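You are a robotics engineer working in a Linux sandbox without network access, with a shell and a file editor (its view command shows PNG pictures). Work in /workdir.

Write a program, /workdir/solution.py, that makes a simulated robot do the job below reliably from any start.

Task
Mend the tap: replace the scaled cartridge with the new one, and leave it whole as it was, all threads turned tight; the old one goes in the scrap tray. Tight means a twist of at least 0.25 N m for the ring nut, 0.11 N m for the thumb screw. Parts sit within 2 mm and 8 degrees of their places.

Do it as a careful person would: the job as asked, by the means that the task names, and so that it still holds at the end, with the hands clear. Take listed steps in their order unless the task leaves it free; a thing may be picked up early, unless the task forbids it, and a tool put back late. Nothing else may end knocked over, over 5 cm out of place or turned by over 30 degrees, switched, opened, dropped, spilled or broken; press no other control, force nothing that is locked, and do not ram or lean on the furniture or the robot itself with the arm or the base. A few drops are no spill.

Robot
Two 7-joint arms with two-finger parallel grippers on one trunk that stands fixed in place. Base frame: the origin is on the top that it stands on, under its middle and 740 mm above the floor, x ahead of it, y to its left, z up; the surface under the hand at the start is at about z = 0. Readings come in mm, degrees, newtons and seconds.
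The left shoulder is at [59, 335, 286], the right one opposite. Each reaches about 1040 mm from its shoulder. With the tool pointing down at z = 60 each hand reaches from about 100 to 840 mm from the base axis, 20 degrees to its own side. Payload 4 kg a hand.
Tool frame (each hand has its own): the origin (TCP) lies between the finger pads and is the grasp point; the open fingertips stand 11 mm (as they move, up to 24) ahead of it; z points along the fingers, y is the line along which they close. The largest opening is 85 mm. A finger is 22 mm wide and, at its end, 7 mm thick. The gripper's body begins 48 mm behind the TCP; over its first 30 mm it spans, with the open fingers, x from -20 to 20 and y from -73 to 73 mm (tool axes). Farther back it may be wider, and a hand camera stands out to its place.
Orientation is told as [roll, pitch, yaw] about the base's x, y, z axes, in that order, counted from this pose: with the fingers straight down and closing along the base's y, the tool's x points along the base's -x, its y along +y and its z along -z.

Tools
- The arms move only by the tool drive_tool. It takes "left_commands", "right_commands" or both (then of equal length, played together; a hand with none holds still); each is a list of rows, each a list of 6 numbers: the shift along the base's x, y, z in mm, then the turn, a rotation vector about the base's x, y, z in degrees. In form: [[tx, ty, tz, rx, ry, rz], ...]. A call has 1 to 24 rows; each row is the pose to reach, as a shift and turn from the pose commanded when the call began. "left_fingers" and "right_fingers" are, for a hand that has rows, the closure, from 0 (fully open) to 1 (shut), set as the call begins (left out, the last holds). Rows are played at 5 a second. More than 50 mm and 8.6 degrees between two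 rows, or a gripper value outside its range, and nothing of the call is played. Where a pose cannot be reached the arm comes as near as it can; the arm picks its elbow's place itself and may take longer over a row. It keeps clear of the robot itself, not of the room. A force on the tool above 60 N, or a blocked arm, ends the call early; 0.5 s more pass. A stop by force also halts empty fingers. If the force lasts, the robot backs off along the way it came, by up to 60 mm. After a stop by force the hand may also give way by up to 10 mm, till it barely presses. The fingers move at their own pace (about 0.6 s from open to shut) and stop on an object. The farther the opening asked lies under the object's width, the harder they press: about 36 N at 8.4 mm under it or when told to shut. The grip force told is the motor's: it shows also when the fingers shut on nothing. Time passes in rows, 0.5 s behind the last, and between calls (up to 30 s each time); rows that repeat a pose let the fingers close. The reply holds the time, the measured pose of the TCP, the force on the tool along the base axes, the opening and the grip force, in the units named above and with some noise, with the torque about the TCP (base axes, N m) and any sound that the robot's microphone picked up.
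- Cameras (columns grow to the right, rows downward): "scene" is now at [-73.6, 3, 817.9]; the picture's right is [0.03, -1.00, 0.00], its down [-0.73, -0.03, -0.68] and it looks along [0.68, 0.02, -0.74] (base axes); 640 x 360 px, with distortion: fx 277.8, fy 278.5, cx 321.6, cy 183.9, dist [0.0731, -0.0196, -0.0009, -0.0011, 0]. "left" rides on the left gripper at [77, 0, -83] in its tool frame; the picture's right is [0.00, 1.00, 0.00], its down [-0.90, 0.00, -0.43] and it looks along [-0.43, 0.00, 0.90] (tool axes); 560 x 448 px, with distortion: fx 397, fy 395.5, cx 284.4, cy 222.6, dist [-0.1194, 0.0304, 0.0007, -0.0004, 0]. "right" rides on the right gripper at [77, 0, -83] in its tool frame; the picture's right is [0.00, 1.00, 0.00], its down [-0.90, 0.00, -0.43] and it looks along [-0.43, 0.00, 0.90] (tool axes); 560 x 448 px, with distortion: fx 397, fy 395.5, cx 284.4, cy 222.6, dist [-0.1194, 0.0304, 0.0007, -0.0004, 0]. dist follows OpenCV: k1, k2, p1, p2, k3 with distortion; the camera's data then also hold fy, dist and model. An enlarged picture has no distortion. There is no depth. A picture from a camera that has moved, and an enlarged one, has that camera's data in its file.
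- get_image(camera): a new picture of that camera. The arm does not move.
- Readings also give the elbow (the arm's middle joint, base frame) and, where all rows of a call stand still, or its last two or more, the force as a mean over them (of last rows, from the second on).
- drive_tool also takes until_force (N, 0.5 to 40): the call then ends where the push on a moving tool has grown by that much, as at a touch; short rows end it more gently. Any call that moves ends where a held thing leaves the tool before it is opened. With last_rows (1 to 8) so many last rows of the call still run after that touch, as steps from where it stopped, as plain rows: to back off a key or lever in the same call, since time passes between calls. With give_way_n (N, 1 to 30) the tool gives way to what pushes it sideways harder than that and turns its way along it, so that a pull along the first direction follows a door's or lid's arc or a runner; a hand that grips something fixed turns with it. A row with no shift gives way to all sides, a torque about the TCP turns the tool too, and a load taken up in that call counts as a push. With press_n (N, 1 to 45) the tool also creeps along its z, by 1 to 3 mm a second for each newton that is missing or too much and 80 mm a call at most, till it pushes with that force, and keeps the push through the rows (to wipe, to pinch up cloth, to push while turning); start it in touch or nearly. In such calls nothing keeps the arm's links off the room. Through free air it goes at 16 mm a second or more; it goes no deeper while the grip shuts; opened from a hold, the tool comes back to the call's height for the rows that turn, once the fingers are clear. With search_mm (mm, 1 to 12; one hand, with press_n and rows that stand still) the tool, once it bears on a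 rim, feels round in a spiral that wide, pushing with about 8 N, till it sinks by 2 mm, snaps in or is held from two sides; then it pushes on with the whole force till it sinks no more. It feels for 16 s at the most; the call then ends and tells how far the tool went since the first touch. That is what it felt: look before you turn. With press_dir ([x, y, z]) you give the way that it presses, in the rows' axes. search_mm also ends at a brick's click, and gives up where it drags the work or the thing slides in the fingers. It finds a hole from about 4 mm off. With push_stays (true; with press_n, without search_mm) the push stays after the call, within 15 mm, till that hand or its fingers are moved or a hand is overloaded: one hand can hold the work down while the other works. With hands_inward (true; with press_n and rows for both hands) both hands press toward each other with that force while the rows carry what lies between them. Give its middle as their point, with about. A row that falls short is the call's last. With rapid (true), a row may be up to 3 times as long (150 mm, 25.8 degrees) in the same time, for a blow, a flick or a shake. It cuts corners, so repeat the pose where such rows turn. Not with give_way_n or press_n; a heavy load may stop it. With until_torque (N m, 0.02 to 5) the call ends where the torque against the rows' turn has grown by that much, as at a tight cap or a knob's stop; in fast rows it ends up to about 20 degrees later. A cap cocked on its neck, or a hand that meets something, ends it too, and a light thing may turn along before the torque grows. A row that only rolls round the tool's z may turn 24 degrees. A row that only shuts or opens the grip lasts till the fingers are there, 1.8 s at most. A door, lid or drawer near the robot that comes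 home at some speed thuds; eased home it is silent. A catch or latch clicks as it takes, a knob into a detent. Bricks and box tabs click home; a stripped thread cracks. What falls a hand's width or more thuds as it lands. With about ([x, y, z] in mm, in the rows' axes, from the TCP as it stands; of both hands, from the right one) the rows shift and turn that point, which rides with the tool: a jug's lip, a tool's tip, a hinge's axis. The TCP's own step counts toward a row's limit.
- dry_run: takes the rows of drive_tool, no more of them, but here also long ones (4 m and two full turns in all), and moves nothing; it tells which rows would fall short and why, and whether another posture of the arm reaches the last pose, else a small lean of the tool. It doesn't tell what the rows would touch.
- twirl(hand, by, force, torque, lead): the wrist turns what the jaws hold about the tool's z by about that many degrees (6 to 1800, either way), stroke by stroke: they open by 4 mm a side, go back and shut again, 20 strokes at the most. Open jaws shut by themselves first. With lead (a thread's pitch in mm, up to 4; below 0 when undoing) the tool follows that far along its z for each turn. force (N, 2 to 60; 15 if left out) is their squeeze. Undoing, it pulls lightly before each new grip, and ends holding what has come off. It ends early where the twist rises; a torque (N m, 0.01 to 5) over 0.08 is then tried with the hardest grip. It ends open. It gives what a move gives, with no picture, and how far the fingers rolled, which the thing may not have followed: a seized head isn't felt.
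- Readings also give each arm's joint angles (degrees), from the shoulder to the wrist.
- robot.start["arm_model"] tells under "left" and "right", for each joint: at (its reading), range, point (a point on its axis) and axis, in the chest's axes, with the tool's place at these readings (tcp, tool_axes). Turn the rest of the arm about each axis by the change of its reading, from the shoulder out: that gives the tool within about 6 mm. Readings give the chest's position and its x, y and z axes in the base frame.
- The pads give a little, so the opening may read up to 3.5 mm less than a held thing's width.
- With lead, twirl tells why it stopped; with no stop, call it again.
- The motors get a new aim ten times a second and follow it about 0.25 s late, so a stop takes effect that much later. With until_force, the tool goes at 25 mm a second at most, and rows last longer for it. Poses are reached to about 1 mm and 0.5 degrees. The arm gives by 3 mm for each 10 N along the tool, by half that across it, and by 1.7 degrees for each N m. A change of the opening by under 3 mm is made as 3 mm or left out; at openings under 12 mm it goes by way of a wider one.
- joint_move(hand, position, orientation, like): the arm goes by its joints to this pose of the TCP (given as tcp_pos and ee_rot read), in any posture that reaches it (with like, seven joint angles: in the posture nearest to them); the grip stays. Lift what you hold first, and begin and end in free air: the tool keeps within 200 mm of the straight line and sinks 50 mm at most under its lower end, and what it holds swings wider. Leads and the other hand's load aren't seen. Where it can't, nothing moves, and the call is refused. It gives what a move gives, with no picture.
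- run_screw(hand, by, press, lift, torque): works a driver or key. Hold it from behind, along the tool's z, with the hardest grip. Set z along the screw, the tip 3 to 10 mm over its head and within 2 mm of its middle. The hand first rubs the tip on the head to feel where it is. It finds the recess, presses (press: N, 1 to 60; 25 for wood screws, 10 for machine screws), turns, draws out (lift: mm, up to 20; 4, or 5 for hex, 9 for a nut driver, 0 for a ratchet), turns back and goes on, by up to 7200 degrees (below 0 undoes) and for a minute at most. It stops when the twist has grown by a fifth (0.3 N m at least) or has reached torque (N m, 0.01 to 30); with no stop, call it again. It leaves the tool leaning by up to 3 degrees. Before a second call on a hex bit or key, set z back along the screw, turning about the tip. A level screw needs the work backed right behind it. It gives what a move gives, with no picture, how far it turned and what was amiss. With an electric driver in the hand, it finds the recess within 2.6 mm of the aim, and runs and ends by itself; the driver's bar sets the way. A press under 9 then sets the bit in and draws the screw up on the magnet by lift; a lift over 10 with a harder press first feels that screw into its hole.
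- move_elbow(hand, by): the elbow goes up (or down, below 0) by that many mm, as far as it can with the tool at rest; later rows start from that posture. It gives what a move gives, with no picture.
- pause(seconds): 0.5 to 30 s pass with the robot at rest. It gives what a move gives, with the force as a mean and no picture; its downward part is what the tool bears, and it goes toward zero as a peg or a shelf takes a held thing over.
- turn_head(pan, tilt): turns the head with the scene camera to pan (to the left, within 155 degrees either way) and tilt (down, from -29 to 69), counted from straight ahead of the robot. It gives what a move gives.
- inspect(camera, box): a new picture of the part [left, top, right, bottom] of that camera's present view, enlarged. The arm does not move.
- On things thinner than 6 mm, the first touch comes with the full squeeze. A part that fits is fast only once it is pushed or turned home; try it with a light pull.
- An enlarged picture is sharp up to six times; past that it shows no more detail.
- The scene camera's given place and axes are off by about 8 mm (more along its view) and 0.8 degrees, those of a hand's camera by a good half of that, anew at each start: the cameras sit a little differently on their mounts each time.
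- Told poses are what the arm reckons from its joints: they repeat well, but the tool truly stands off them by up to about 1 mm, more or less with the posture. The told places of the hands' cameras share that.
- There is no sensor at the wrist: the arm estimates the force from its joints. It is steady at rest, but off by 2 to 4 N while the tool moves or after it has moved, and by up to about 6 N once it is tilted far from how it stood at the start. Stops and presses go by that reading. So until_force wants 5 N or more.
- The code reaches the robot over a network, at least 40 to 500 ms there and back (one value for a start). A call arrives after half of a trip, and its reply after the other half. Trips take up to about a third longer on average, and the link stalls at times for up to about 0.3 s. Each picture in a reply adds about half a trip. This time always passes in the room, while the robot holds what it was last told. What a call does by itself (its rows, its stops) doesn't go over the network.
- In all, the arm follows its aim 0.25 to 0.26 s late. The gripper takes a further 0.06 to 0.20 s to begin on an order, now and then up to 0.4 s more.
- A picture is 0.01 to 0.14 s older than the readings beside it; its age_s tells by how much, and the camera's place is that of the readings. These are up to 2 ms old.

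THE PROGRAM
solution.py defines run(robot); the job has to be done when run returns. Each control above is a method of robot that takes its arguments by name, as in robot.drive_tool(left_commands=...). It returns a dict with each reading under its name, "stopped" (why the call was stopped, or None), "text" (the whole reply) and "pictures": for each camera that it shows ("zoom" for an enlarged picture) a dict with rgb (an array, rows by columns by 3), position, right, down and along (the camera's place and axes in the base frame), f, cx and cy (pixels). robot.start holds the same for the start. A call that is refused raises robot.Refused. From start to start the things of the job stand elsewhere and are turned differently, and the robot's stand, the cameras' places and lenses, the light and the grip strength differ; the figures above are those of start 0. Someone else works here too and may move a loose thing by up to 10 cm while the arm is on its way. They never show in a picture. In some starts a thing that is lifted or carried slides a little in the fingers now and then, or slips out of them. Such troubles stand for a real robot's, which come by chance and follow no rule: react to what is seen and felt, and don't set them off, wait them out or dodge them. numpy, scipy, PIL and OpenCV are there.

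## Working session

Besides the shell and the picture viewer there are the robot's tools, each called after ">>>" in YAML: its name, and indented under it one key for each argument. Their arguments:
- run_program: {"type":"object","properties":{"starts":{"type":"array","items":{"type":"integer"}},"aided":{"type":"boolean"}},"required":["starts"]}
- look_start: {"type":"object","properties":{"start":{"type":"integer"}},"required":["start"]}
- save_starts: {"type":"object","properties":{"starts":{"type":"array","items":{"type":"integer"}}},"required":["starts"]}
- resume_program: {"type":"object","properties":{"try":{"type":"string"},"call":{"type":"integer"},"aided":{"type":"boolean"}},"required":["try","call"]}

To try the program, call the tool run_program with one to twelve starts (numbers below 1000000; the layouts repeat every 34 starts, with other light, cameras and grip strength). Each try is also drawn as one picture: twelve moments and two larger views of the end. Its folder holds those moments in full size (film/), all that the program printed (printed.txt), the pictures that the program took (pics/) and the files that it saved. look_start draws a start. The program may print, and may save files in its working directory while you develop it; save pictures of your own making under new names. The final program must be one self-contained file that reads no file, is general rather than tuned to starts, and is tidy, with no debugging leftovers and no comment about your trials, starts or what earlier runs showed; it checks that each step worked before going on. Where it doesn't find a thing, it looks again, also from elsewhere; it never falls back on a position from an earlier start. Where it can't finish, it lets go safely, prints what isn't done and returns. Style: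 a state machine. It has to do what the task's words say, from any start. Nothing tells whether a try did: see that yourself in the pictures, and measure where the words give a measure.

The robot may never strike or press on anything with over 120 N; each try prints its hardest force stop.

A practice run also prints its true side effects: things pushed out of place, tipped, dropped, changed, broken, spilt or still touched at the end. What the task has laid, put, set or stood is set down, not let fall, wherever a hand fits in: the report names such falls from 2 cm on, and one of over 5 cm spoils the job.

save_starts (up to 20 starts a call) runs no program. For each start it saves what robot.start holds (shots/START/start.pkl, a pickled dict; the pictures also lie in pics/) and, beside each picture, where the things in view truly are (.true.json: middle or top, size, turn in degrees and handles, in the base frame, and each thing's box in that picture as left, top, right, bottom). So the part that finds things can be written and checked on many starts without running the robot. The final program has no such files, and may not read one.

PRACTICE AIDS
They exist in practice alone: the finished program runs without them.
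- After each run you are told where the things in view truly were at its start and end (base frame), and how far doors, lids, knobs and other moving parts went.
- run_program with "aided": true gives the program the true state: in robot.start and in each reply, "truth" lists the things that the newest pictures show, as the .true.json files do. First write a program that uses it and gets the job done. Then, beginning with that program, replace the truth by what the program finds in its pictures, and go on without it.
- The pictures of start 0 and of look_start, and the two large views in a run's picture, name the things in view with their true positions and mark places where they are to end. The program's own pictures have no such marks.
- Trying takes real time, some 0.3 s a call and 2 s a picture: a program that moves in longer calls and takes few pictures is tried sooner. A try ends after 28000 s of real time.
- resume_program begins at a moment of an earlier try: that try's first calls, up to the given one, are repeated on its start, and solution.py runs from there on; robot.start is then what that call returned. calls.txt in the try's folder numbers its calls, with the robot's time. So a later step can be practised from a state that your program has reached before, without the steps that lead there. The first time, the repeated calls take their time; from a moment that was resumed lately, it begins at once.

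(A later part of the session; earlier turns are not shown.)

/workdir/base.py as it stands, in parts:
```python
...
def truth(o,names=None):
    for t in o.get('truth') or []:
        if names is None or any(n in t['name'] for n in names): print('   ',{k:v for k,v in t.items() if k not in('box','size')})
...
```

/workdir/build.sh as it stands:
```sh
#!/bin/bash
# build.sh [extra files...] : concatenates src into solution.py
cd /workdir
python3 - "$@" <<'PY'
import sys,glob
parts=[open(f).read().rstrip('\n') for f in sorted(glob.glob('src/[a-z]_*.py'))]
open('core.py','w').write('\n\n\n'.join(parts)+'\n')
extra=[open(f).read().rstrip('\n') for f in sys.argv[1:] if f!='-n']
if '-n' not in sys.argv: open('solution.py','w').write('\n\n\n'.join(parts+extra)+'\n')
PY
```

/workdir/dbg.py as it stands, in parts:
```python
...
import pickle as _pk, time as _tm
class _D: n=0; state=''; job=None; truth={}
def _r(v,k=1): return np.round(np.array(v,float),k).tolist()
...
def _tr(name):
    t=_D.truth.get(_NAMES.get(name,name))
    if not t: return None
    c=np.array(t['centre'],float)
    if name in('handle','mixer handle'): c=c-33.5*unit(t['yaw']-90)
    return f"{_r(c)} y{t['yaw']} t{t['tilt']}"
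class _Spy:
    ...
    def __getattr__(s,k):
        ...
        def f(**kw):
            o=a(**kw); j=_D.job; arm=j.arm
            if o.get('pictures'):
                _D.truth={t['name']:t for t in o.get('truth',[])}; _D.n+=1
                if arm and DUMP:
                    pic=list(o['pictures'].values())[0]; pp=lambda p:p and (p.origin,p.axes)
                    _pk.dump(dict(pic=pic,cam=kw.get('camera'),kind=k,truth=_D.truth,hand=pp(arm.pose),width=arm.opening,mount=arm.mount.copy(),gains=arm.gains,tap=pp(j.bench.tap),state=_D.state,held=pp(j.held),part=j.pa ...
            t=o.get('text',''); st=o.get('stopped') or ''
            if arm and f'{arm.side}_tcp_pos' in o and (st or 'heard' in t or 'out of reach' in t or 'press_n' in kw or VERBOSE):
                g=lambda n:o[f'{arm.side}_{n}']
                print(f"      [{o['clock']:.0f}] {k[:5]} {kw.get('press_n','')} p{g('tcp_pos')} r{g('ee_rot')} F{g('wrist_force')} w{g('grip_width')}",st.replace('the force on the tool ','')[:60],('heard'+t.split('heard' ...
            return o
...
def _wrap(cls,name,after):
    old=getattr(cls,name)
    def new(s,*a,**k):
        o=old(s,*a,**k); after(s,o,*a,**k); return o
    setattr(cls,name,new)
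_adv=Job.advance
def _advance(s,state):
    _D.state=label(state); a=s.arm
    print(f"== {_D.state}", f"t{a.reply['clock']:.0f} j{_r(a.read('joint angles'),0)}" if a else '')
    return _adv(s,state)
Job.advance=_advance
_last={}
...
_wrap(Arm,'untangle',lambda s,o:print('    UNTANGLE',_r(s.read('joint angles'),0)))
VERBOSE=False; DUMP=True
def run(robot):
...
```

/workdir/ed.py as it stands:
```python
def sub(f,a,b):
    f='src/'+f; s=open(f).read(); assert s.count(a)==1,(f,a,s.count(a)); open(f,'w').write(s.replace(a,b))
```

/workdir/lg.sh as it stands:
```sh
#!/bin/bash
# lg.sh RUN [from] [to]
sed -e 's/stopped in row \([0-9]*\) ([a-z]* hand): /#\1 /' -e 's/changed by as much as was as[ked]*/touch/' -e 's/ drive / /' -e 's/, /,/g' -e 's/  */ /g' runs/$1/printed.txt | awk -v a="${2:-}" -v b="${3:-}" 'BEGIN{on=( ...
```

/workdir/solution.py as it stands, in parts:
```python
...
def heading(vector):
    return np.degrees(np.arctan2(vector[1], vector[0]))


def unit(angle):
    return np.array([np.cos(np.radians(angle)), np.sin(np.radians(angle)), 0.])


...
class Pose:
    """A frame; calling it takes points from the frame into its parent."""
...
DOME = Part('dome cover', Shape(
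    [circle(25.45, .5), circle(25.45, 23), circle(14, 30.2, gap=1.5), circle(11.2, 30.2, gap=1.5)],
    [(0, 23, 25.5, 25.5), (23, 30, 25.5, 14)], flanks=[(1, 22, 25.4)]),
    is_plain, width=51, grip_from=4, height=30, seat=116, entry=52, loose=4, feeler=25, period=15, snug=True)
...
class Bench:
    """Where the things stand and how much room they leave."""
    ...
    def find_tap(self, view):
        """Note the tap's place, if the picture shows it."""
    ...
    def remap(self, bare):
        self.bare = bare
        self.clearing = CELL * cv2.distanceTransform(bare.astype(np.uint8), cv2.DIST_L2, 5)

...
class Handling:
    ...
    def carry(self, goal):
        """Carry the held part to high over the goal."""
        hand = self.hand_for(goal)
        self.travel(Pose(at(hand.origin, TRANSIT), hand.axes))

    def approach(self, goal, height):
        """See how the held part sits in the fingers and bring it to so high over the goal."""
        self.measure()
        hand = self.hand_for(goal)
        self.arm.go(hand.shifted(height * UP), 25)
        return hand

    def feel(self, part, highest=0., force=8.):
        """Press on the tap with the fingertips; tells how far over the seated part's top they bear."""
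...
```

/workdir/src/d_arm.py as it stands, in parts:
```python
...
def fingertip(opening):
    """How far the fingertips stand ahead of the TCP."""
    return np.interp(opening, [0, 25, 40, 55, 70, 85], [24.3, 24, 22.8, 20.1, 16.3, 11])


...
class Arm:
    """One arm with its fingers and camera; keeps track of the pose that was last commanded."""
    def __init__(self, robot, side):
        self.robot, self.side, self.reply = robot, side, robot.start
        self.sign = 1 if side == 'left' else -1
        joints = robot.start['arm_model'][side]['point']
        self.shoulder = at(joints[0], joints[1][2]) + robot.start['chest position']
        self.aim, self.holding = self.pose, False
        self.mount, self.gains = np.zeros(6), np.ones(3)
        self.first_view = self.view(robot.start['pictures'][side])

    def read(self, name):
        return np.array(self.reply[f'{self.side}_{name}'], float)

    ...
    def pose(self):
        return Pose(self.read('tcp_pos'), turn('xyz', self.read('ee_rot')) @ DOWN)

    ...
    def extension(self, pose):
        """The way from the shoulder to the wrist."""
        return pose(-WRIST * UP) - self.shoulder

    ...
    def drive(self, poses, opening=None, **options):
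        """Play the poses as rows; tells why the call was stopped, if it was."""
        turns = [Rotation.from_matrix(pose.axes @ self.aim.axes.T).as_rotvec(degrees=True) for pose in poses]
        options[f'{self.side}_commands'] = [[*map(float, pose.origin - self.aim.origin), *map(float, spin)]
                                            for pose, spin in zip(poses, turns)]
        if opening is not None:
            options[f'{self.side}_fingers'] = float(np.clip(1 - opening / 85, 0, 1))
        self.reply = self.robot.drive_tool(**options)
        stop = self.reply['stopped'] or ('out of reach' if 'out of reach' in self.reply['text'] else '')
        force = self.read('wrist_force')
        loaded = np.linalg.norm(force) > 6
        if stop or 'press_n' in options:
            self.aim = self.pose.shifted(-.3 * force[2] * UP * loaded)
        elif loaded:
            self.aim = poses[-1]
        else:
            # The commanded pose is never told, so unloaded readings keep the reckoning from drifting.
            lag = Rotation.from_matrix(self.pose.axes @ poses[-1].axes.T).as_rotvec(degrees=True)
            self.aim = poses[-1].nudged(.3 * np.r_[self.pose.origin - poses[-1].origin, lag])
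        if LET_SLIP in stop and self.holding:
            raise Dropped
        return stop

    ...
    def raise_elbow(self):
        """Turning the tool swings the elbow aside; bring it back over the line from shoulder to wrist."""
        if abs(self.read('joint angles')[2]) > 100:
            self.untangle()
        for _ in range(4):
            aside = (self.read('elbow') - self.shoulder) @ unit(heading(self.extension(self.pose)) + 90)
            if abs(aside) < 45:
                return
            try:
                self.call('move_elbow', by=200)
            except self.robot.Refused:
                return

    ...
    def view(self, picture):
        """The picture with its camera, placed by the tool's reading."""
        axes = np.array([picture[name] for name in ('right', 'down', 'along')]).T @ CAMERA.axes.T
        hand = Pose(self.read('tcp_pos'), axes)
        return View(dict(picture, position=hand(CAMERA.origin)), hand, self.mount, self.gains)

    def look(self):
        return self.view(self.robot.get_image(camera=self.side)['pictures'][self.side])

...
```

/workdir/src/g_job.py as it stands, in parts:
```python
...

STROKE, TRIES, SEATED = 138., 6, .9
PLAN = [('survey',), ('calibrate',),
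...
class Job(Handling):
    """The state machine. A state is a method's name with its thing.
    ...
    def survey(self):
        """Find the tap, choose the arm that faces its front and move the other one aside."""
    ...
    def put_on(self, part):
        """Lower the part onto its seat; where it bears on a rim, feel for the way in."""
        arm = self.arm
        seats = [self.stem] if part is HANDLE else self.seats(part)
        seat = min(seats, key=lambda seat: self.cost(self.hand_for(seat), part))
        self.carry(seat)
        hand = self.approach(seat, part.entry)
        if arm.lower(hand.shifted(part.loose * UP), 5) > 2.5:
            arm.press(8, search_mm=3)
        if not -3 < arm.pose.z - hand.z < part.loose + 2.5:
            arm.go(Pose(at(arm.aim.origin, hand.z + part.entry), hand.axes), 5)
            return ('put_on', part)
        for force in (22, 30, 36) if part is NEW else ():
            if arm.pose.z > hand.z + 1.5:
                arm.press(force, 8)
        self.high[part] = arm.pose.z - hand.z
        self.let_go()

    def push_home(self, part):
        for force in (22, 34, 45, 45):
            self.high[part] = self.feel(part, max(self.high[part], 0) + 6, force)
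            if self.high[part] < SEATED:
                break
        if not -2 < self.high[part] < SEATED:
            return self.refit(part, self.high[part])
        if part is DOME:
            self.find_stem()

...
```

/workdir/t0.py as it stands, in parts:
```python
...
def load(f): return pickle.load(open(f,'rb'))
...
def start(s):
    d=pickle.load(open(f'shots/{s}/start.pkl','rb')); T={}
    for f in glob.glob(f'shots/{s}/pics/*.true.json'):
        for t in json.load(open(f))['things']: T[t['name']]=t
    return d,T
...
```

View /workdir/runs/024_start5/film.png

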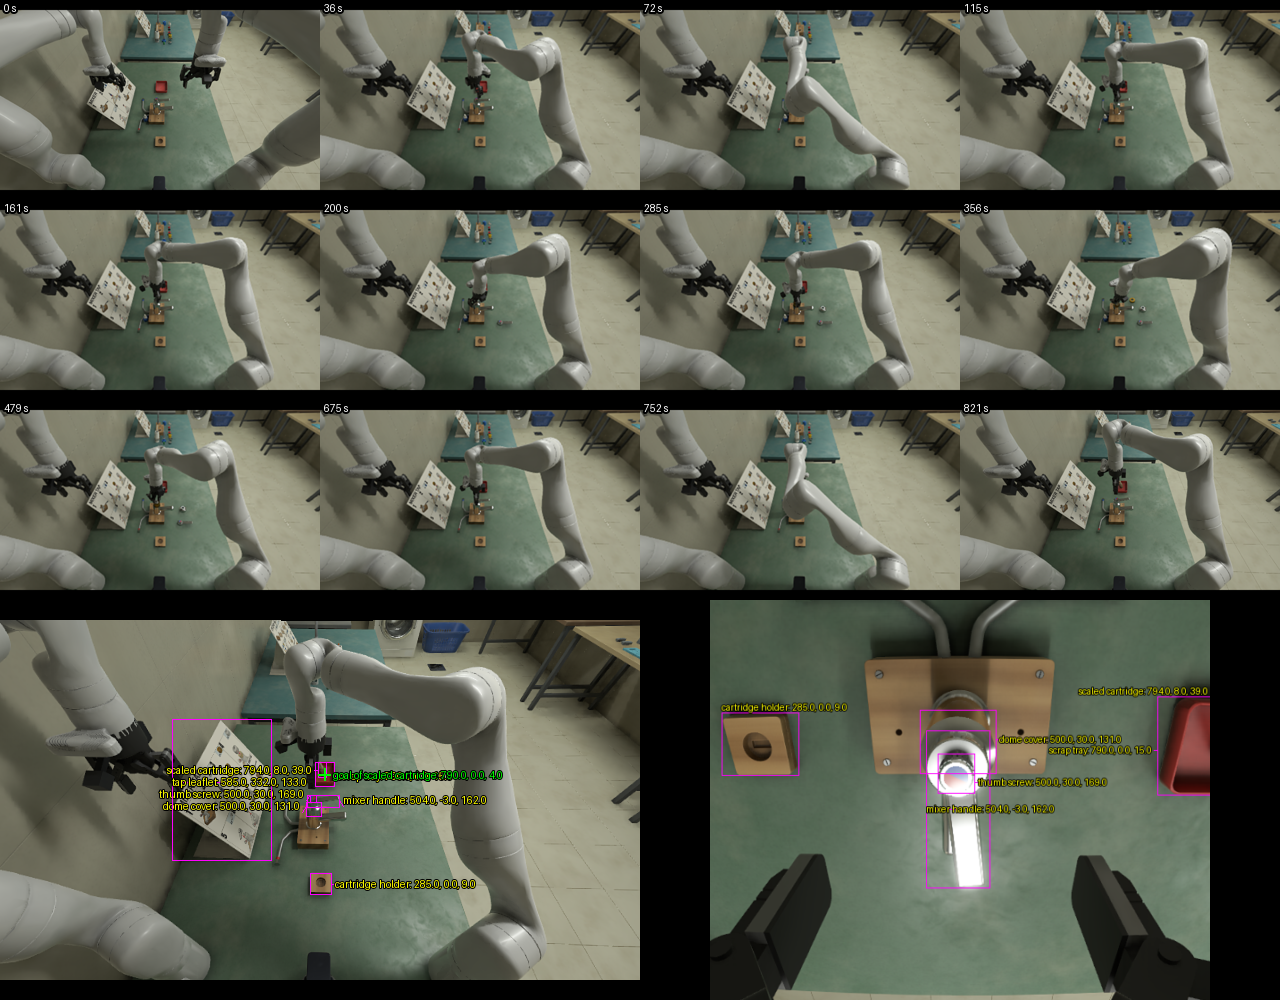

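```bash
cd /workdir && for s in 0 2 26 5; do echo "-- $s"; ./lg.sh 024_start$s | grep -i 'feel\|snap\| cal \|stem\|sank\|NOT BARE\|UNT\|left the\| 2[25] p\| 3[046] p\| 45 p' | cut -c1-110; ./lg.sh 024_start$s | grep '^==' | awk '{printf "%s ", $2}'; echo; done
```

```text
-- 0
 feel handle () -0.5
 cal [601.1,29.7,-0.5] y-90.3 t0.0 [0.52,-4.68,6.03,0.12,0.03,0.15] [0.77,0.79,0.88,0.91,0.75,0.78,0.73,0.72,0
 [405] 22 p[601.4,30.5,175.7] r[0.3,0.5,-120.6] F[-4.6,-2.6,18.2] w20.8 
 [408] 30 p[601.2,30.6,157.3] r[0.3,0.6,-120.6] F[-8.4,-4.9,27.5] w20.8 
 [416] 22 p[602.5,28.7,188.3] r[0.2,0.2,-120.7] F[-3.2,-4.3,21.6] w0.0 
 feel new cartridge (np.float64(6.603425423129011),22) 0.6
 feel ring nut (8,) 5.04
 feel ring nut (4,) 0.64
 [616] 22 p[601.2,30.0,169.4] r[-0.2,0.7,-145.2] F[-7.4,-4.6,21.3] w26.0 heard: snap 
 feel dome cover (np.float64(8.22068343059513),22) 0.3
 stem [600.9,29.6,148.5] y-91.1 t0.0 [0.94] true [600.0,30.0,129.0] y179.0 t0
 feel handle (8,) 2.7
 feel handle (4,) -0.1
survey calibrate unscrew take park take park unscrew take park take scrap fetch put push fetch put tighten fetch put push fetch put tighten check 
-- 2
 feel handle () -0.5
 cal [380.2,249.8,-0.5] y180.0 t0.0 [1.91,-1.33,-3.69,0.3,0.22,0.39] [0.67,0.7,0.78,0.81,0.8,0.83,0.66,0.67,0.
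 [391] 22 p[385.1,250.6,174.9] r[0.2,-14.6,-160.7] F[-3.0,0.4,15.6] w20.8 
 [393] 30 p[385.2,251.0,159.9] r[0.4,-14.7,-160.7] F[-3.9,1.7,28.7] w20.8 
 [408] 22 p[380.3,249.7,187.7] r[-0.1,0.0,180.0] F[-6.6,2.2,22.1] w0.0 
 feel new cartridge (np.float64(6.7548572181523525),22) 0.1
 feel ring nut (8,) 5.04
 feel ring nut (4,) 0.74
 [602] 22 p[381.9,250.1,169.6] r[0.2,0.0,164.8] F[-5.3,2.7,21.4] w22.4 heard: snap 
 feel dome cover (np.float64(7.400260219445045),22) 0.3
 stem [380.3,248.8,148.5] y179.4 t0.0 [0.86] true [381.0,249.0,129.0] y-90.0 t0
 feel handle (8,) 2.7
 feel handle (4,) -0.2
survey calibrate unscrew take park take park unscrew take park take scrap fetch put push fetch put tighten fetch put push fetch put tighten check 
-- 26
 feel handle () -0.5
 cal [380.6,-250.0,-0.5] y179.9 t0.0 [0.85,-2.7,-0.07,0.01,0.11,0.08] [0.75,0.8,0.81,0.87,0.84,0.88,0.78,0.79,
 [397] 22 p[381.4,-248.3,164.6] r[0.3,-5.2,-78.7] F[-3.4,-3.0,10.6] w20.4 
 [399] 30 p[380.9,-248.3,157.1] r[0.4,-5.4,-78.6] F[-7.7,-3.5,30.2] w20.4 
 [414] 22 p[382.3,-250.2,187.8] r[-0.1,0.4,-179.8] F[-3.6,-2.1,22.5] w0.0 
 feel new cartridge (6,22) 0.1
 feel ring nut (8,) 5.14
 feel ring nut (4,) 0.64
 [625] 22 p[382.1,-249.8,169.8] r[-0.1,0.5,-165.3] F[-4.1,-1.3,22.1] w22.4 heard: snap 
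 feel dome cover (np.float64(7.625285136414703),22) 0.6
 stem [380.6,-250.2,148.5] y-179.9 t0.0 [0.91] true [380.0,-250.0,129.0] y90.0 t0
 feel handle (8,) 4.7
 feel handle (4,) 0.1
survey calibrate unscrew take park take park unscrew take park take scrap fetch put push fetch put tighten fetch put push fetch put tighten check 
-- 5
 feel handle () -1.3
 cal [500.4,29.0,-1.3] y-90.0 t0.0 [-0.83,4.62,-2.73,0.11,-0.14,-0.18] [0.64,0.7,0.79,0.84,0.78,0.83,0.77,0.81
 [422] 22 p[503.1,29.9,171.7] r[-0.2,0.1,-167.3] F[-3.2,-0.6,15.9] w20.4 
 [424] 30 p[502.9,30.0,156.0] r[-0.2,0.3,-167.2] F[-7.2,-3.9,28.6] w20.4 
 [434] 22 p[500.3,29.7,187.4] r[-0.2,0.2,-167.2] F[-7.7,-3.3,22.2] w0.0 
 feel new cartridge (6,22) 0.5
 feel ring nut (8,) 5.24
 feel ring nut (4,) 0.54
 [633] 22 p[500.4,29.8,169.0] r[0.1,0.4,-145.1] F[-7.9,-5.5,23.0] w25.6 heard: snap 
 feel dome cover (np.float64(7.637050051640131),22) 0.6
 stem [500.6,29.1,147.7] y-88.1 t0.0 [0.93] true [500.0,30.0,129.0] y2.0 t0
 feel handle (8,) 2.9
 feel handle (4,) 0.1
survey calibrate unscrew take park take park unscrew take park take scrap fetch put push fetch put tighten fetch put push fetch put tighten check 
```

```bash
cd /workdir && python3 - <<'E'
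from ed import sub
sub('d_arm.py','[24.3, 24, 22.8','[23.9, 24, 22.8')
sub('g_job.py','138., 6, .9','138., 6, 1.2')
sub('d_arm.py','''        for _ in range(4):
            aside = (self.read('elbow') - self.shoulder) @ unit(heading(self.extension(self.pose)) + 90)
            if abs(aside) < 45:
                return
''','''        aside = np.inf
        for _ in range(4):
            before, aside = aside, abs((self.read('elbow') - self.shoulder) @ unit(heading(self.extension(self.pose)) + 90))
            if aside < 50 or aside > before - 5:
                return
''')
sub('d_arm.py','''        force = self.read('wrist_force')
        loaded''','''        self.snapped |= 'snap' in self.reply['text'].partition('heard')[2]
        force = self.read('wrist_force')
        loaded''')
sub('d_arm.py','self.aim, self.holding = self.pose, False','self.aim, self.holding, self.snapped = self.pose, False, False')
sub('g_job.py','''        self.carry(seat)
        hand = self.approach(seat, part.entry)
''','''        self.carry(seat)
        hand = self.approach(seat, part.entry)
        arm.snapped = False
''')
sub('g_job.py','''    def push_home(self, part):
        for force in (22, 34, 45, 45):
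            self.high[part] = self.feel(part, max(self.high[part], 0) + 6, force)
            if self.high[part] < SEATED:
                break
''','''    def push_home(self, part):
        """Press the part down, no harder than it takes; the dome cover snaps in."""
        for force in (22, 34, 45, 45):
            self.high[part] = self.feel(part, max(self.high[part], 0) + 6, force)
            if self.high[part] < SEATED and (self.arm.snapped or part is not DOME):
                break
''')
s=open('dbg.py').read()
s=s[:s.index('VERBOSE=False')]
s=s.replace("o=a(**kw); j=_D.job; arm=j.arm","o=a(**kw); j=_D.job; arm=j.arm; _D.calls+=1\n            if 'truth' in o: _D.truth={t['name']:t for t in o['truth']}")
s=s.replace("class _D: n=0;","class _D: calls=0; n=0;")
s=s.replace("if arm and f'{arm.side}_tcp_pos' in o and (","if arm and k!='move_elbow' and f'{arm.side}_tcp_pos' in o and (")
s=s.replace("""    print(f"== {_D.state}",""","""    if a and DUMP: open(f'st{_D.calls:03d}.pkl','wb').write(_freeze(s,state))
    print(f"== {_D.state} c{_D.calls}",""")
s+='''_wrap(Arm,'roll',lambda s,o,*a,**k:_D.state=='tighten the thumb screw' and _D.truth.get('mixer handle') and print('     h',_D.truth['mixer handle']['yaw'],_D.truth['mixer handle']['tilt'],end=''))
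import io as _io, zlib as _zl, base64 as _b64
def _named(): return {k:v for k,v in globals().items() if isinstance(v,(Part,Thread,Shape)) or v in(Pose,View,Arm,Bench,Job) if isinstance(v,(Part,Thread,Shape,type))}
def _freeze(job,state):
    ids={id(v):k for k,v in _named().items()}; ids[id(job.robot)]='robot'
    class K(_pk.Pickler):
        def persistent_id(s,o): return ids.get(id(o))
        def reducer_override(s,o):
            if type(o) in(Pose,View,Arm,Bench):
                d=dict(o.__dict__)
                if type(o) is View: d.update(slopes={},rgb=None,picture={k:v for k,v in o.picture.items() if k!='rgb'})
                if type(o) is Arm: d['reply']=None
                if type(o) is Bench: d['cells']=d['clearing']=None
                return (object.__new__,(type(o),),d)
            return NotImplemented
    f=_io.BytesIO(); K(f).dump((dict(job.__dict__),state,_D.calls,_D.n)); return _zl.compress(f.getvalue())
def _thaw(job,data):
    names=dict(_named(),robot=job.robot)
    class K(_pk.Unpickler):
        def persistent_load(s,k): return names[k]
    d,state,_D.calls,_D.n=K(_io.BytesIO(_zl.decompress(data))).load(); job.__dict__.update(d)
    b=job.bench; b.cells=Bench(None).cells; b.remap(b.bare); job.arm.reply=job.robot.start
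    return state
VERBOSE=False; DUMP=True; RESUME=None; EXPERIMENT=None
def run(robot):
    _D.job=j=Job(_Spy(robot))
    if RESUME:
        first=[_thaw(j,_b64.b64decode(RESUME))]; adv=Job.advance
        if f'{j.arm.side}_tcp_pos' not in j.arm.reply: j.arm.reply=j.robot.pause(seconds=.5)
        Job.advance=lambda s,state:adv(s,first.pop() if first else state)
    EXPERIMENT(j) if EXPERIMENT else j.run()
    if 'truth' in robot.start:
        j.robot.pause(seconds=1); j.arm.look(); t=dict(_D.truth); j.bench.look(); _D.truth={**t,**_D.truth}
        print('END',{k:_tr(k) for k,v in _D.truth.items() if 'centre' in v and 'yaw' in v and 'tilt' in v and 'leaf' not in k})
        print('.'*1500)
'''
open('dbg.py','w').write(s)
open('mkres.py','w').write('''import sys,base64
d=open(f'runs/{sys.argv[1]}/st{int(sys.argv[2]):03d}.pkl','rb').read()
open('res.py','w').write(f"RESUME={base64.b64encode(d)!r}\\n")
''')
E
sed -i "/print('.'\*1500)/d" dbg.py
./build.sh dbg.py && cat > c14.py <<'E'
import solution as S, pickle, numpy as np
d=pickle.load(open('shots/0/start.pkl','rb'))
class R: start=d
j=S.Job(R()); j.scene=j.bench.view(d); j.bench.find_tap(j.scene); j.bench.survey(j.scene); j.arm=S.Arm(j.robot,'right'); j.bench.parts[S.NEW]=S.Pose([1,2,3]); j.part=S.NUT
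b=S._freeze(j,('park',S.NUT)); print(len(b)); k=S.Job(R()); st=S._thaw(k,b); print(st[1] is S.NUT,k.part is S.NUT,k.bench.parts[S.NEW].origin,k.arm.pose.origin,k.arm.robot is k.robot)
E
python3 c14.py
```

```text
Traceback (most recent call last):
  File "/workdir/c14.py", line 5, in <module>
    b=S._freeze(j,('park',S.NUT)); print(len(b)); k=S.Job(R()); st=S._thaw(k,b); print(st[1] is S.NUT,k.part is S.NUT,k.bench.parts[S.NEW].origin,k.arm.pose.origin,k.arm.robot is k.robot)
  File "/workdir/solution.py", line 1465, in _freeze
    ids={id(v):k for k,v in _named().items()}; ids[id(job.robot)]='robot'
                            ~~~~~~^^
  File "/workdir/solution.py", line 1463, in _named
    def _named(): return {k:v for k,v in globals().items() if isinstance(v,(Part,Thread,Shape)) or v in(Pose,View,Arm,Bench,Job) if isinstance(v,(Part,Thread,Shape,type))}
                                                                                                   ^^^^^^^^^^^^^^^^^^^^^^^^^^^^^
ValueError: The truth value of an array with more than one element is ambiguous. Use a.any() or a.all()
```

```bash
cd /workdir && python3 - <<'E'
s=open('dbg.py').read()
s=s.replace("if isinstance(v,(Part,Thread,Shape)) or v in(Pose,View,Arm,Bench,Job) if isinstance(v,(Part,Thread,Shape,type))}","if isinstance(v,(Part,Thread,Shape)) or k in('Pose','View','Arm','Bench')}")
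s=s.replace("class _D:","""import builtins as _bi
def print(*a,**k):
    with open('log.txt','a') as f: _bi.print(*a,**k,file=f)
    if str(a[0]).startswith(('Stopped','The ')): _bi.print(*a)
class _D:""")
s=s.replace("    EXPERIMENT(j) if EXPERIMENT else j.run()\n","    EXPERIMENT(j) if EXPERIMENT else j.run()\n    _bi.print('detours:',_D.detours)\n")
s=s.replace("class _D: calls=0;","class _D: detours=[]; calls=0;")
s=s.replace("    return _adv(s,state)\n","    step=s.step; o=_adv(s,state)\n    if s.step!=step+1: _D.detours.append(f'{_D.state}>{o[0]}')\n    return o\n")
open('dbg.py','w').write(s)
E
sed -i 's#runs/$1/printed.txt#$(ls runs/$1/log.txt runs/$1/printed.txt 2>/dev/null | head -1)#' lg.sh; ./build.sh dbg.py && python3 c14.py; rm -f log.txt
```

```text
4208
True True [1. 2. 3.] [ 350.9 -136.1  427.3] True
```

>>> run_program:
  starts: [1,4,6,7,8,9,15,20,21,27,29,33]
  aided: true

```text
start 1: the program ran to its end; ended at 400 s after 185 calls; force stops 0; side effects: none; picture: runs/025_start1/film.png
truly, at the start (base frame, mm): new cartridge middle [422.0, 106.0, 36.0], turned -97.0 degrees; mixer handle middle [600.0, -3.0, 162.0], turned 0.0 degrees; dome cover middle [600.0, 30.0, 131.0], turned 0.0 degrees; thumb screw middle [600.0, 30.0, 169.0], turned 0.0 degrees; scrap top [890.0, 0.0, 4.0], turned 0.0 degrees; tap leaflet middle [573.0, 281.0, 133.0], turned 5.0 degrees; cartridge holder middle [385.0, 0.0, 9.0], turned 0.0 degrees
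truly, at the end (base frame, mm): new cartridge middle [422.0, 106.0, 36.0], turned -97.0 degrees; mixer handle middle [525.0, -169.0, 13.0], turned 0.0 degrees; ring nut middle [421.0, -120.0, 10.0], turned 165.0 degrees; dome cover middle [645.0, -164.0, 15.0], turned 0.0 degrees; thumb screw middle [525.0, -135.0, 20.0], turned 80.0 degrees; scaled cartridge middle [600.0, 30.0, 137.0], turned 0.0 degrees; scrap top [890.0, 0.0, 4.0], turned 0.0 degrees; tap leaflet middle [573.0, 281.0, 133.0], turned 5.0 degrees; cartridge holder middle [385.0, 0.0, 9.0], turned 0.0 degrees; scrap tray middle [890.0, 0.0, 15.0], turned 0.0 degrees
Stopped: 6 attempts to take off the scaled cartridge failed. Not done: take off the scaled cartridge; scrap the scaled cartridge; fetch the new cartridge; put on the new cartridge; push home the new cartridge; fetch the ring nut; put on the ring nut; tighten the ring nut; fetch the dome cover; put on the dome cover; push home the dome cover; fetch the handle; put on the handle; tighten the thumb screw; check
detours: ['take off the scaled cartridge>take_off', 'take off the scaled cartridge>take_off', 'take off the scaled cartridge>take_off', 'take off the scaled cartridge>take_off', 'take off the scaled cartridge>take_off', 'take off the scaled cartridge>take_off']

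start 4: the program ran to its end; ended at 783 s after 361 calls; force stops 0; side effects: none; picture: runs/025_start4/film.png
truly, at the start (base frame, mm): new cartridge middle [454.0, 76.0, 36.0], turned 93.0 degrees; mixer handle middle [600.0, -3.0, 162.0], turned 0.0 degrees; dome cover middle [600.0, 30.0, 131.0], turned 0.0 degrees; thumb screw middle [600.0, 30.0, 169.0], turned 0.0 degrees; scrap top [890.0, 0.0, 4.0], turned 0.0 degrees; cartridge holder middle [385.0, 0.0, 9.0], turned 0.0 degrees
truly, at the end (base frame, mm): new cartridge middle [601.0, 30.0, 128.0], turned 1.0 degrees; mixer handle middle [603.0, -3.0, 162.0], turned 4.0 degrees; dome cover middle [600.0, 30.0, 131.0], turned 14.0 degrees; thumb screw middle [600.0, 30.0, 169.0], turned 41.0 degrees; scaled cartridge middle [887.0, -6.0, 39.0], turned -14.0 degrees; scrap top [890.0, 0.0, 4.0], turned 0.0 degrees; tap leaflet middle [664.0, 290.0, 133.0], turned 1.0 degrees; cartridge holder middle [385.0, 0.0, 9.0], turned 0.0 degrees; scrap tray middle [890.0, 0.0, 15.0], turned 0.0 degrees
The tap is mended.
detours: ['fetch the ring nut>fetch']

start 6: the program ran to its end; ended at 579 s after 244 calls; force stops 0; side effects: none; picture: runs/025_start6/film.png
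truly, at the start (base frame, mm): new cartridge middle [422.0, 114.0, 36.0], turned 79.0 degrees; mixer handle middle [500.0, -3.0, 162.0], turned 0.0 degrees; dome cover middle [500.0, 30.0, 131.0], turned 0.0 degrees; thumb screw middle [500.0, 30.0, 169.0], turned 0.0 degrees; scrap top [790.0, 0.0, 4.0], turned 0.0 degrees; tap leaflet middle [574.0, 305.0, 133.0], turned 6.0 degrees; cartridge holder middle [285.0, 0.0, 9.0], turned 0.0 degrees
truly, at the end (base frame, mm): new cartridge middle [422.0, 114.0, 36.0], turned 79.0 degrees; mixer handle middle [425.0, -168.0, 13.0], turned 0.0 degrees; ring nut middle [636.0, -90.0, 10.0], turned 149.0 degrees; dome cover middle [545.0, -165.0, 15.0], turned 0.0 degrees; thumb screw middle [425.0, -134.0, 20.0], turned -49.0 degrees; scaled cartridge middle [656.0, -27.0, 15.0], turned 47.0 degrees; scrap top [791.0, 0.0, 4.0], turned 0.0 degrees; scrap tray middle [791.0, 0.0, 15.0], turned 0.0 degrees; tap leaflet middle [574.0, 305.0, 133.0], turned 6.0 degrees
Stopped: the scaled cartridge is nowhere to be seen. Not done: scrap the scaled cartridge; fetch the new cartridge; put on the new cartridge; push home the new cartridge; fetch the ring nut; put on the ring nut; tighten the ring nut; fetch the dome cover; put on the dome cover; push home the dome cover; fetch the handle; put on the handle; tighten the thumb screw; check
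detours: ['scrap the scaled cartridge>recover', 'recover the scaled cartridge>fetch']

start 7: the program ran to its end; ended at 804 s after 360 calls; force stops 0; side effects: none; picture: runs/025_start7/film.png
truly, at the start (base frame, mm): new cartridge middle [216.0, 239.0, 36.0], turned 178.0 degrees; mixer handle middle [347.0, 250.0, 162.0], turned -90.0 degrees; dome cover middle [380.0, 250.0, 131.0], turned -90.0 degrees; thumb screw middle [380.0, 250.0, 169.0], turned -90.0 degrees; scrap top [350.0, -40.0, 4.0], turned -90.0 degrees; scrap tray middle [350.0, -40.0, 15.0], turned -90.0 degrees; cartridge holder middle [350.0, 465.0, 9.0], turned -90.0 degrees
truly, at the end (base frame, mm): mixer handle middle [346.0, 251.0, 162.0], turned -91.0 degrees; dome cover middle [380.0, 250.0, 131.0], turned -59.0 degrees; thumb screw middle [380.0, 250.0, 169.0], turned -29.0 degrees; scaled cartridge middle [346.0, -32.0, 39.0], turned -131.0 degrees; scrap top [350.0, -40.0, 4.0], turned -90.0 degrees; cartridge holder middle [350.0, 465.0, 9.0], turned -90.0 degrees; tap leaflet middle [694.0, 354.0, 133.0], turned -92.0 degrees; scrap tray middle [350.0, -40.0, 15.0], turned -90.0 degrees
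The tap is mended.
detours: []

start 8: the program ran to its end; ended at 431 s after 188 calls; force stops 0; side effects: none; picture: runs/025_start8/film.png
truly, at the start (base frame, mm): new cartridge middle [492.0, -90.0, 36.0], turned -67.0 degrees; mixer handle middle [600.0, -3.0, 162.0], turned 0.0 degrees; dome cover middle [600.0, 30.0, 131.0], turned 0.0 degrees; thumb screw middle [600.0, 30.0, 169.0], turned 0.0 degrees; scrap top [890.0, 0.0, 4.0], turned 0.0 degrees; cartridge holder middle [385.0, 0.0, 9.0], turned 0.0 degrees; tap leaflet middle [565.0, 298.0, 133.0], turned 12.0 degrees
truly, at the end (base frame, mm): new cartridge middle [492.0, -90.0, 36.0], turned -67.0 degrees; mixer handle middle [645.0, -178.0, 13.0], turned -29.0 degrees; ring nut middle [405.0, -150.0, 10.0], turned 166.0 degrees; dome cover middle [511.0, -194.0, 15.0], turned 0.0 degrees; thumb screw middle [412.0, -217.0, 10.0], turned 81.0 degrees; scaled cartridge middle [599.0, 30.0, 132.0], turned 1.0 degrees; scrap top [890.0, 0.0, 4.0], turned 0.0 degrees; tap leaflet middle [565.0, 298.0, 133.0], turned 12.0 degrees; cartridge holder middle [385.0, 0.0, 9.0], turned 0.0 degrees; scrap tray middle [890.0, 0.0, 15.0], turned 0.0 degrees
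Stopped: 6 attempts to take off the scaled cartridge failed. Not done: take off the scaled cartridge; scrap the scaled cartridge; fetch the new cartridge; put on the new cartridge; push home the new cartridge; fetch the ring nut; put on the ring nut; tighten the ring nut; fetch the dome cover; put on the dome cover; push home the dome cover; fetch the handle; put on the handle; tighten the thumb screw; check
detours: ['take off the scaled cartridge>take_off', 'take off the scaled cartridge>take_off', 'take off the scaled cartridge>take_off', 'take off the scaled cartridge>take_off', 'take off the scaled cartridge>take_off', 'take off the scaled cartridge>take_off']

start 9: the program ran to its end; ended at 340 s after 142 calls; force stops 0; side effects: mt lever is still touched; picture: runs/025_start9/film.png
truly, at the start (base frame, mm): new cartridge middle [458.0, 87.0, 36.0], turned -100.0 degrees; mixer handle middle [600.0, -3.0, 162.0], turned 0.0 degrees; dome cover middle [600.0, 30.0, 131.0], turned 0.0 degrees; thumb screw middle [600.0, 30.0, 169.0], turned 0.0 degrees; scrap top [890.0, 0.0, 4.0], turned 0.0 degrees; cartridge holder middle [385.0, 0.0, 9.0], turned 0.0 degrees
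truly, at the end (base frame, mm): new cartridge middle [519.0, 123.0, 5.0], turned -119.0 degrees; mixer handle middle [375.0, -104.0, 263.0], turned -63.0 degrees; dome cover middle [600.0, 30.0, 131.0], turned 0.0 degrees; thumb screw middle [485.0, 193.0, 12.0], turned 37.0 degrees; scaled cartridge middle [600.0, 30.0, 129.0], turned 0.0 degrees; scrap top [890.0, 0.0, 4.0], turned 0.0 degrees; cartridge holder middle [367.0, -13.0, 9.0], turned 7.0 degrees
Stopped: 6 attempts to park the handle failed. Not done: park the handle; take off the dome cover; park the dome cover; unscrew the ring nut; take off the ring nut; park the ring nut; take off the scaled cartridge; scrap the scaled cartridge; fetch the new cartridge; put on the new cartridge; push home the new cartridge; fetch the ring nut; put on the ring nut; tighten the ring nut; fetch the dome cover; put on the dome cover; push home the dome cover; fetch the handle; put on the handle; tighten the thumb screw; check
detours: ['park the handle>recover', 'recover the handle>fetch', 'fetch the handle>fetch', 'fetch the handle>park', 'park the handle>park', 'park the handle>park', 'park the handle>park', 'park the handle>park', 'park the handle>park']

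start 15: the program ran to its end; ended at 174 s after 109 calls; force stops 0; side effects: none; picture: runs/025_start15/film.png
truly, at the start (base frame, mm): new cartridge middle [432.0, -105.0, 36.0], turned 4.0 degrees; mixer handle middle [347.0, -250.0, 162.0], turned -90.0 degrees; dome cover middle [380.0, -250.0, 131.0], turned -90.0 degrees; thumb screw middle [380.0, -250.0, 169.0], turned -90.0 degrees; scrap top [350.0, -540.0, 4.0], turned -90.0 degrees; scrap tray middle [350.0, -540.0, 15.0], turned -90.0 degrees; tap leaflet middle [658.0, -278.0, 133.0], turned -103.0 degrees; cartridge holder middle [350.0, -35.0, 9.0], turned -90.0 degrees
truly, at the end (base frame, mm): new cartridge middle [432.0, -105.0, 36.0], turned 4.0 degrees; mixer handle middle [347.0, -250.0, 162.0], turned -90.0 degrees; dome cover middle [380.0, -250.0, 131.0], turned -90.0 degrees; thumb screw middle [380.0, -250.0, 169.0], turned -90.0 degrees; scrap top [350.0, -540.0, 4.0], turned -90.0 degrees; tap leaflet middle [658.0, -278.0, 133.0], turned -103.0 degrees; cartridge holder middle [350.0, -35.0, 9.0], turned -90.0 degrees; scrap tray middle [350.0, -540.0, 15.0], turned -90.0 degrees
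Stopped: 6 attempts to calibrate failed. Not done: calibrate; unscrew the thumb screw; take off the handle; park the handle; take off the dome cover; park the dome cover; unscrew the ring nut; take off the ring nut; park the ring nut; take off the scaled cartridge; scrap the scaled cartridge; fetch the new cartridge; put on the new cartridge; push home the new cartridge; fetch the ring nut; put on the ring nut; tighten the ring nut; fetch the dome cover; put on the dome cover; push home the dome cover; fetch the handle; put on the handle; tighten the thumb screw; check
detours: ['calibrate>calibrate', 'calibrate>calibrate', 'calibrate>calibrate', 'calibrate>calibrate', 'calibrate>calibrate', 'calibrate>calibrate']

start 20: the program ran to its end; ended at 862 s after 374 calls; force stops 0; side effects: none; picture: runs/025_start20/film.png
truly, at the start (base frame, mm): new cartridge middle [442.0, 457.0, 36.0], turned -17.0 degrees; mixer handle middle [347.0, 250.0, 162.0], turned -90.0 degrees; dome cover middle [380.0, 250.0, 131.0], turned -90.0 degrees; thumb screw middle [380.0, 250.0, 169.0], turned -90.0 degrees; scrap top [350.0, -40.0, 4.0], turned -90.0 degrees; scrap tray middle [350.0, -40.0, 15.0], turned -90.0 degrees; cartridge holder middle [350.0, 465.0, 9.0], turned -90.0 degrees
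truly, at the end (base frame, mm): mixer handle middle [347.0, 247.0, 162.0], turned -86.0 degrees; dome cover middle [380.0, 250.0, 131.0], turned -58.0 degrees; thumb screw middle [380.0, 250.0, 169.0], turned -85.0 degrees; scaled cartridge middle [353.0, -39.0, 40.0], turned -131.0 degrees; scrap top [350.0, -40.0, 4.0], turned -90.0 degrees; tap leaflet middle [620.0, 359.0, 133.0], turned -86.0 degrees; cartridge holder middle [350.0, 465.0, 9.0], turned -90.0 degrees; scrap tray middle [350.0, -40.0, 15.0], turned -90.0 degrees
The tap is mended.
detours: ['take off the ring nut>recover', 'recover the ring nut>take_off']

start 21: the program ran to its end; ended at 788 s after 364 calls; force stops 0; side effects: mt lever is still touched; picture: runs/025_start21/film.png
truly, at the start (base frame, mm): new cartridge middle [274.0, 129.0, 36.0], turned 67.0 degrees; mixer handle middle [500.0, -3.0, 162.0], turned 0.0 degrees; dome cover middle [500.0, 30.0, 131.0], turned 0.0 degrees; thumb screw middle [500.0, 30.0, 169.0], turned 0.0 degrees; scrap top [790.0, 0.0, 4.0], turned 0.0 degrees; tap leaflet middle [390.0, 310.0, 133.0], turned -6.0 degrees; cartridge holder middle [285.0, 0.0, 9.0], turned 0.0 degrees
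truly, at the end (base frame, mm): new cartridge middle [501.0, 30.0, 129.0], turned 0.0 degrees; mixer handle middle [418.0, -137.0, 275.0], turned 15.0 degrees; dome cover middle [500.0, 30.0, 131.0], turned 16.0 degrees; thumb screw middle [407.0, -108.0, 283.0], turned -168.0 degrees; scaled cartridge middle [787.0, -5.0, 39.0], turned -20.0 degrees; scrap top [790.0, 0.0, 4.0], turned 0.0 degrees; cartridge holder middle [285.0, 0.0, 9.0], turned 0.0 degrees; tap leaflet middle [390.0, 310.0, 133.0], turned -6.0 degrees
Stopped: 6 attempts to put on the handle failed. Not done: put on the handle; tighten the thumb screw; check
detours: ['put on the handle>put_on', 'put on the handle>put_on', 'put on the handle>put_on', 'put on the handle>put_on', 'put on the handle>put_on', 'put on the handle>put_on']

start 27: the program ran to its end; ended at 868 s after 370 calls; force stops 0; side effects: none; picture: runs/025_start27/film.png
truly, at the start (base frame, mm): new cartridge middle [242.0, 250.0, 36.0], turned -176.0 degrees; mixer handle middle [347.0, 250.0, 162.0], turned -90.0 degrees; dome cover middle [380.0, 250.0, 131.0], turned -90.0 degrees; thumb screw middle [380.0, 250.0, 169.0], turned -90.0 degrees; scrap top [350.0, -40.0, 4.0], turned -90.0 degrees; tap leaflet middle [687.0, 166.0, 133.0], turned -93.0 degrees; scrap tray middle [350.0, -40.0, 15.0], turned -90.0 degrees; cartridge holder middle [350.0, 465.0, 9.0], turned -90.0 degrees
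truly, at the end (base frame, mm): mixer handle middle [347.0, 250.0, 162.0], turned -91.0 degrees; dome cover middle [380.0, 250.0, 131.0], turned -46.0 degrees; thumb screw middle [380.0, 250.0, 169.0], turned -99.0 degrees; scaled cartridge middle [344.0, -33.0, 39.0], turned -131.0 degrees; scrap top [350.0, -40.0, 4.0], turned -90.0 degrees; cartridge holder middle [350.0, 465.0, 9.0], turned -90.0 degrees; tap leaflet middle [687.0, 166.0, 133.0], turned -93.0 degrees; scrap tray middle [350.0, -40.0, 15.0], turned -90.0 degrees
The tap is mended.
detours: ['fetch the ring nut>fetch']

start 29: the program ran to its end; ended at 858 s after 370 calls; force stops 0; side effects: none; picture: runs/025_start29/film.png
truly, at the start (base frame, mm): new cartridge middle [395.0, -118.0, 36.0], turned -2.0 degrees; mixer handle middle [347.0, -250.0, 162.0], turned -90.0 degrees; dome cover middle [380.0, -250.0, 131.0], turned -90.0 degrees; thumb screw middle [380.0, -250.0, 169.0], turned -90.0 degrees; scrap top [350.0, -540.0, 4.0], turned -90.0 degrees; scrap tray middle [350.0, -540.0, 15.0], turned -90.0 degrees; tap leaflet middle [632.0, -250.0, 133.0], turned -95.0 degrees; cartridge holder middle [350.0, -35.0, 9.0], turned -90.0 degrees
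truly, at the end (base frame, mm): new cartridge middle [380.0, -250.0, 128.0], turned -92.0 degrees; mixer handle middle [347.0, -250.0, 162.0], turned -89.0 degrees; dome cover middle [380.0, -250.0, 131.0], turned -134.0 degrees; thumb screw middle [380.0, -250.0, 169.0], turned -42.0 degrees; scaled cartridge middle [352.0, -541.0, 40.0], turned -140.0 degrees; scrap top [350.0, -540.0, 4.0], turned -90.0 degrees; tap leaflet middle [632.0, -250.0, 133.0], turned -95.0 degrees; cartridge holder middle [350.0, -35.0, 9.0], turned -90.0 degrees; scrap tray middle [350.0, -540.0, 15.0], turned -90.0 degrees
The tap is mended.
detours: ['fetch the ring nut>recover', 'recover the ring nut>fetch']

start 33: the program ran to its end; ended at 382 s after 198 calls; force stops 0; side effects: mt screw on the floor; picture: runs/025_start33/film.png
truly, at the start (base frame, mm): new cartridge middle [206.0, -81.0, 36.0], turned -75.0 degrees; mixer handle middle [347.0, -250.0, 162.0], turned -90.0 degrees; dome cover middle [380.0, -250.0, 131.0], turned -90.0 degrees; thumb screw middle [380.0, -250.0, 169.0], turned -90.0 degrees; scrap top [350.0, -540.0, 4.0], turned -90.0 degrees; scrap tray middle [350.0, -540.0, 15.0], turned -90.0 degrees; cartridge holder middle [350.0, -35.0, 9.0], turned -90.0 degrees
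truly, at the end (base frame, mm): new cartridge middle [206.0, -81.0, 36.0], turned -75.0 degrees; mixer handle middle [426.0, -505.0, 13.0], turned 48.0 degrees; dome cover middle [380.0, -250.0, 131.0], turned -90.0 degrees; thumb screw middle [-64.0, 327.0, -728.0], turned 20.0 degrees; scaled cartridge middle [380.0, -250.0, 129.0], turned -90.0 degrees; scrap top [347.0, -572.0, 4.0], turned -106.0 degrees; scrap tray middle [347.0, -572.0, 15.0], turned -106.0 degrees; tap leaflet middle [623.0, -199.0, 133.0], turned -90.0 degrees
Stopped: 6 attempts to fetch the handle failed. Not done: park the handle; take off the dome cover; park the dome cover; unscrew the ring nut; take off the ring nut; park the ring nut; take off the scaled cartridge; scrap the scaled cartridge; fetch the new cartridge; put on the new cartridge; push home the new cartridge; fetch the ring nut; put on the ring nut; tighten the ring nut; fetch the dome cover; put on the dome cover; push home the dome cover; fetch the handle; put on the handle; tighten the thumb screw; check
detours: ['park the handle>recover', 'recover the handle>fetch', 'fetch the handle>fetch', 'fetch the handle>fetch', 'fetch the handle>fetch', 'fetch the handle>fetch', 'fetch the handle>fetch', 'fetch the handle>fetch']
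```

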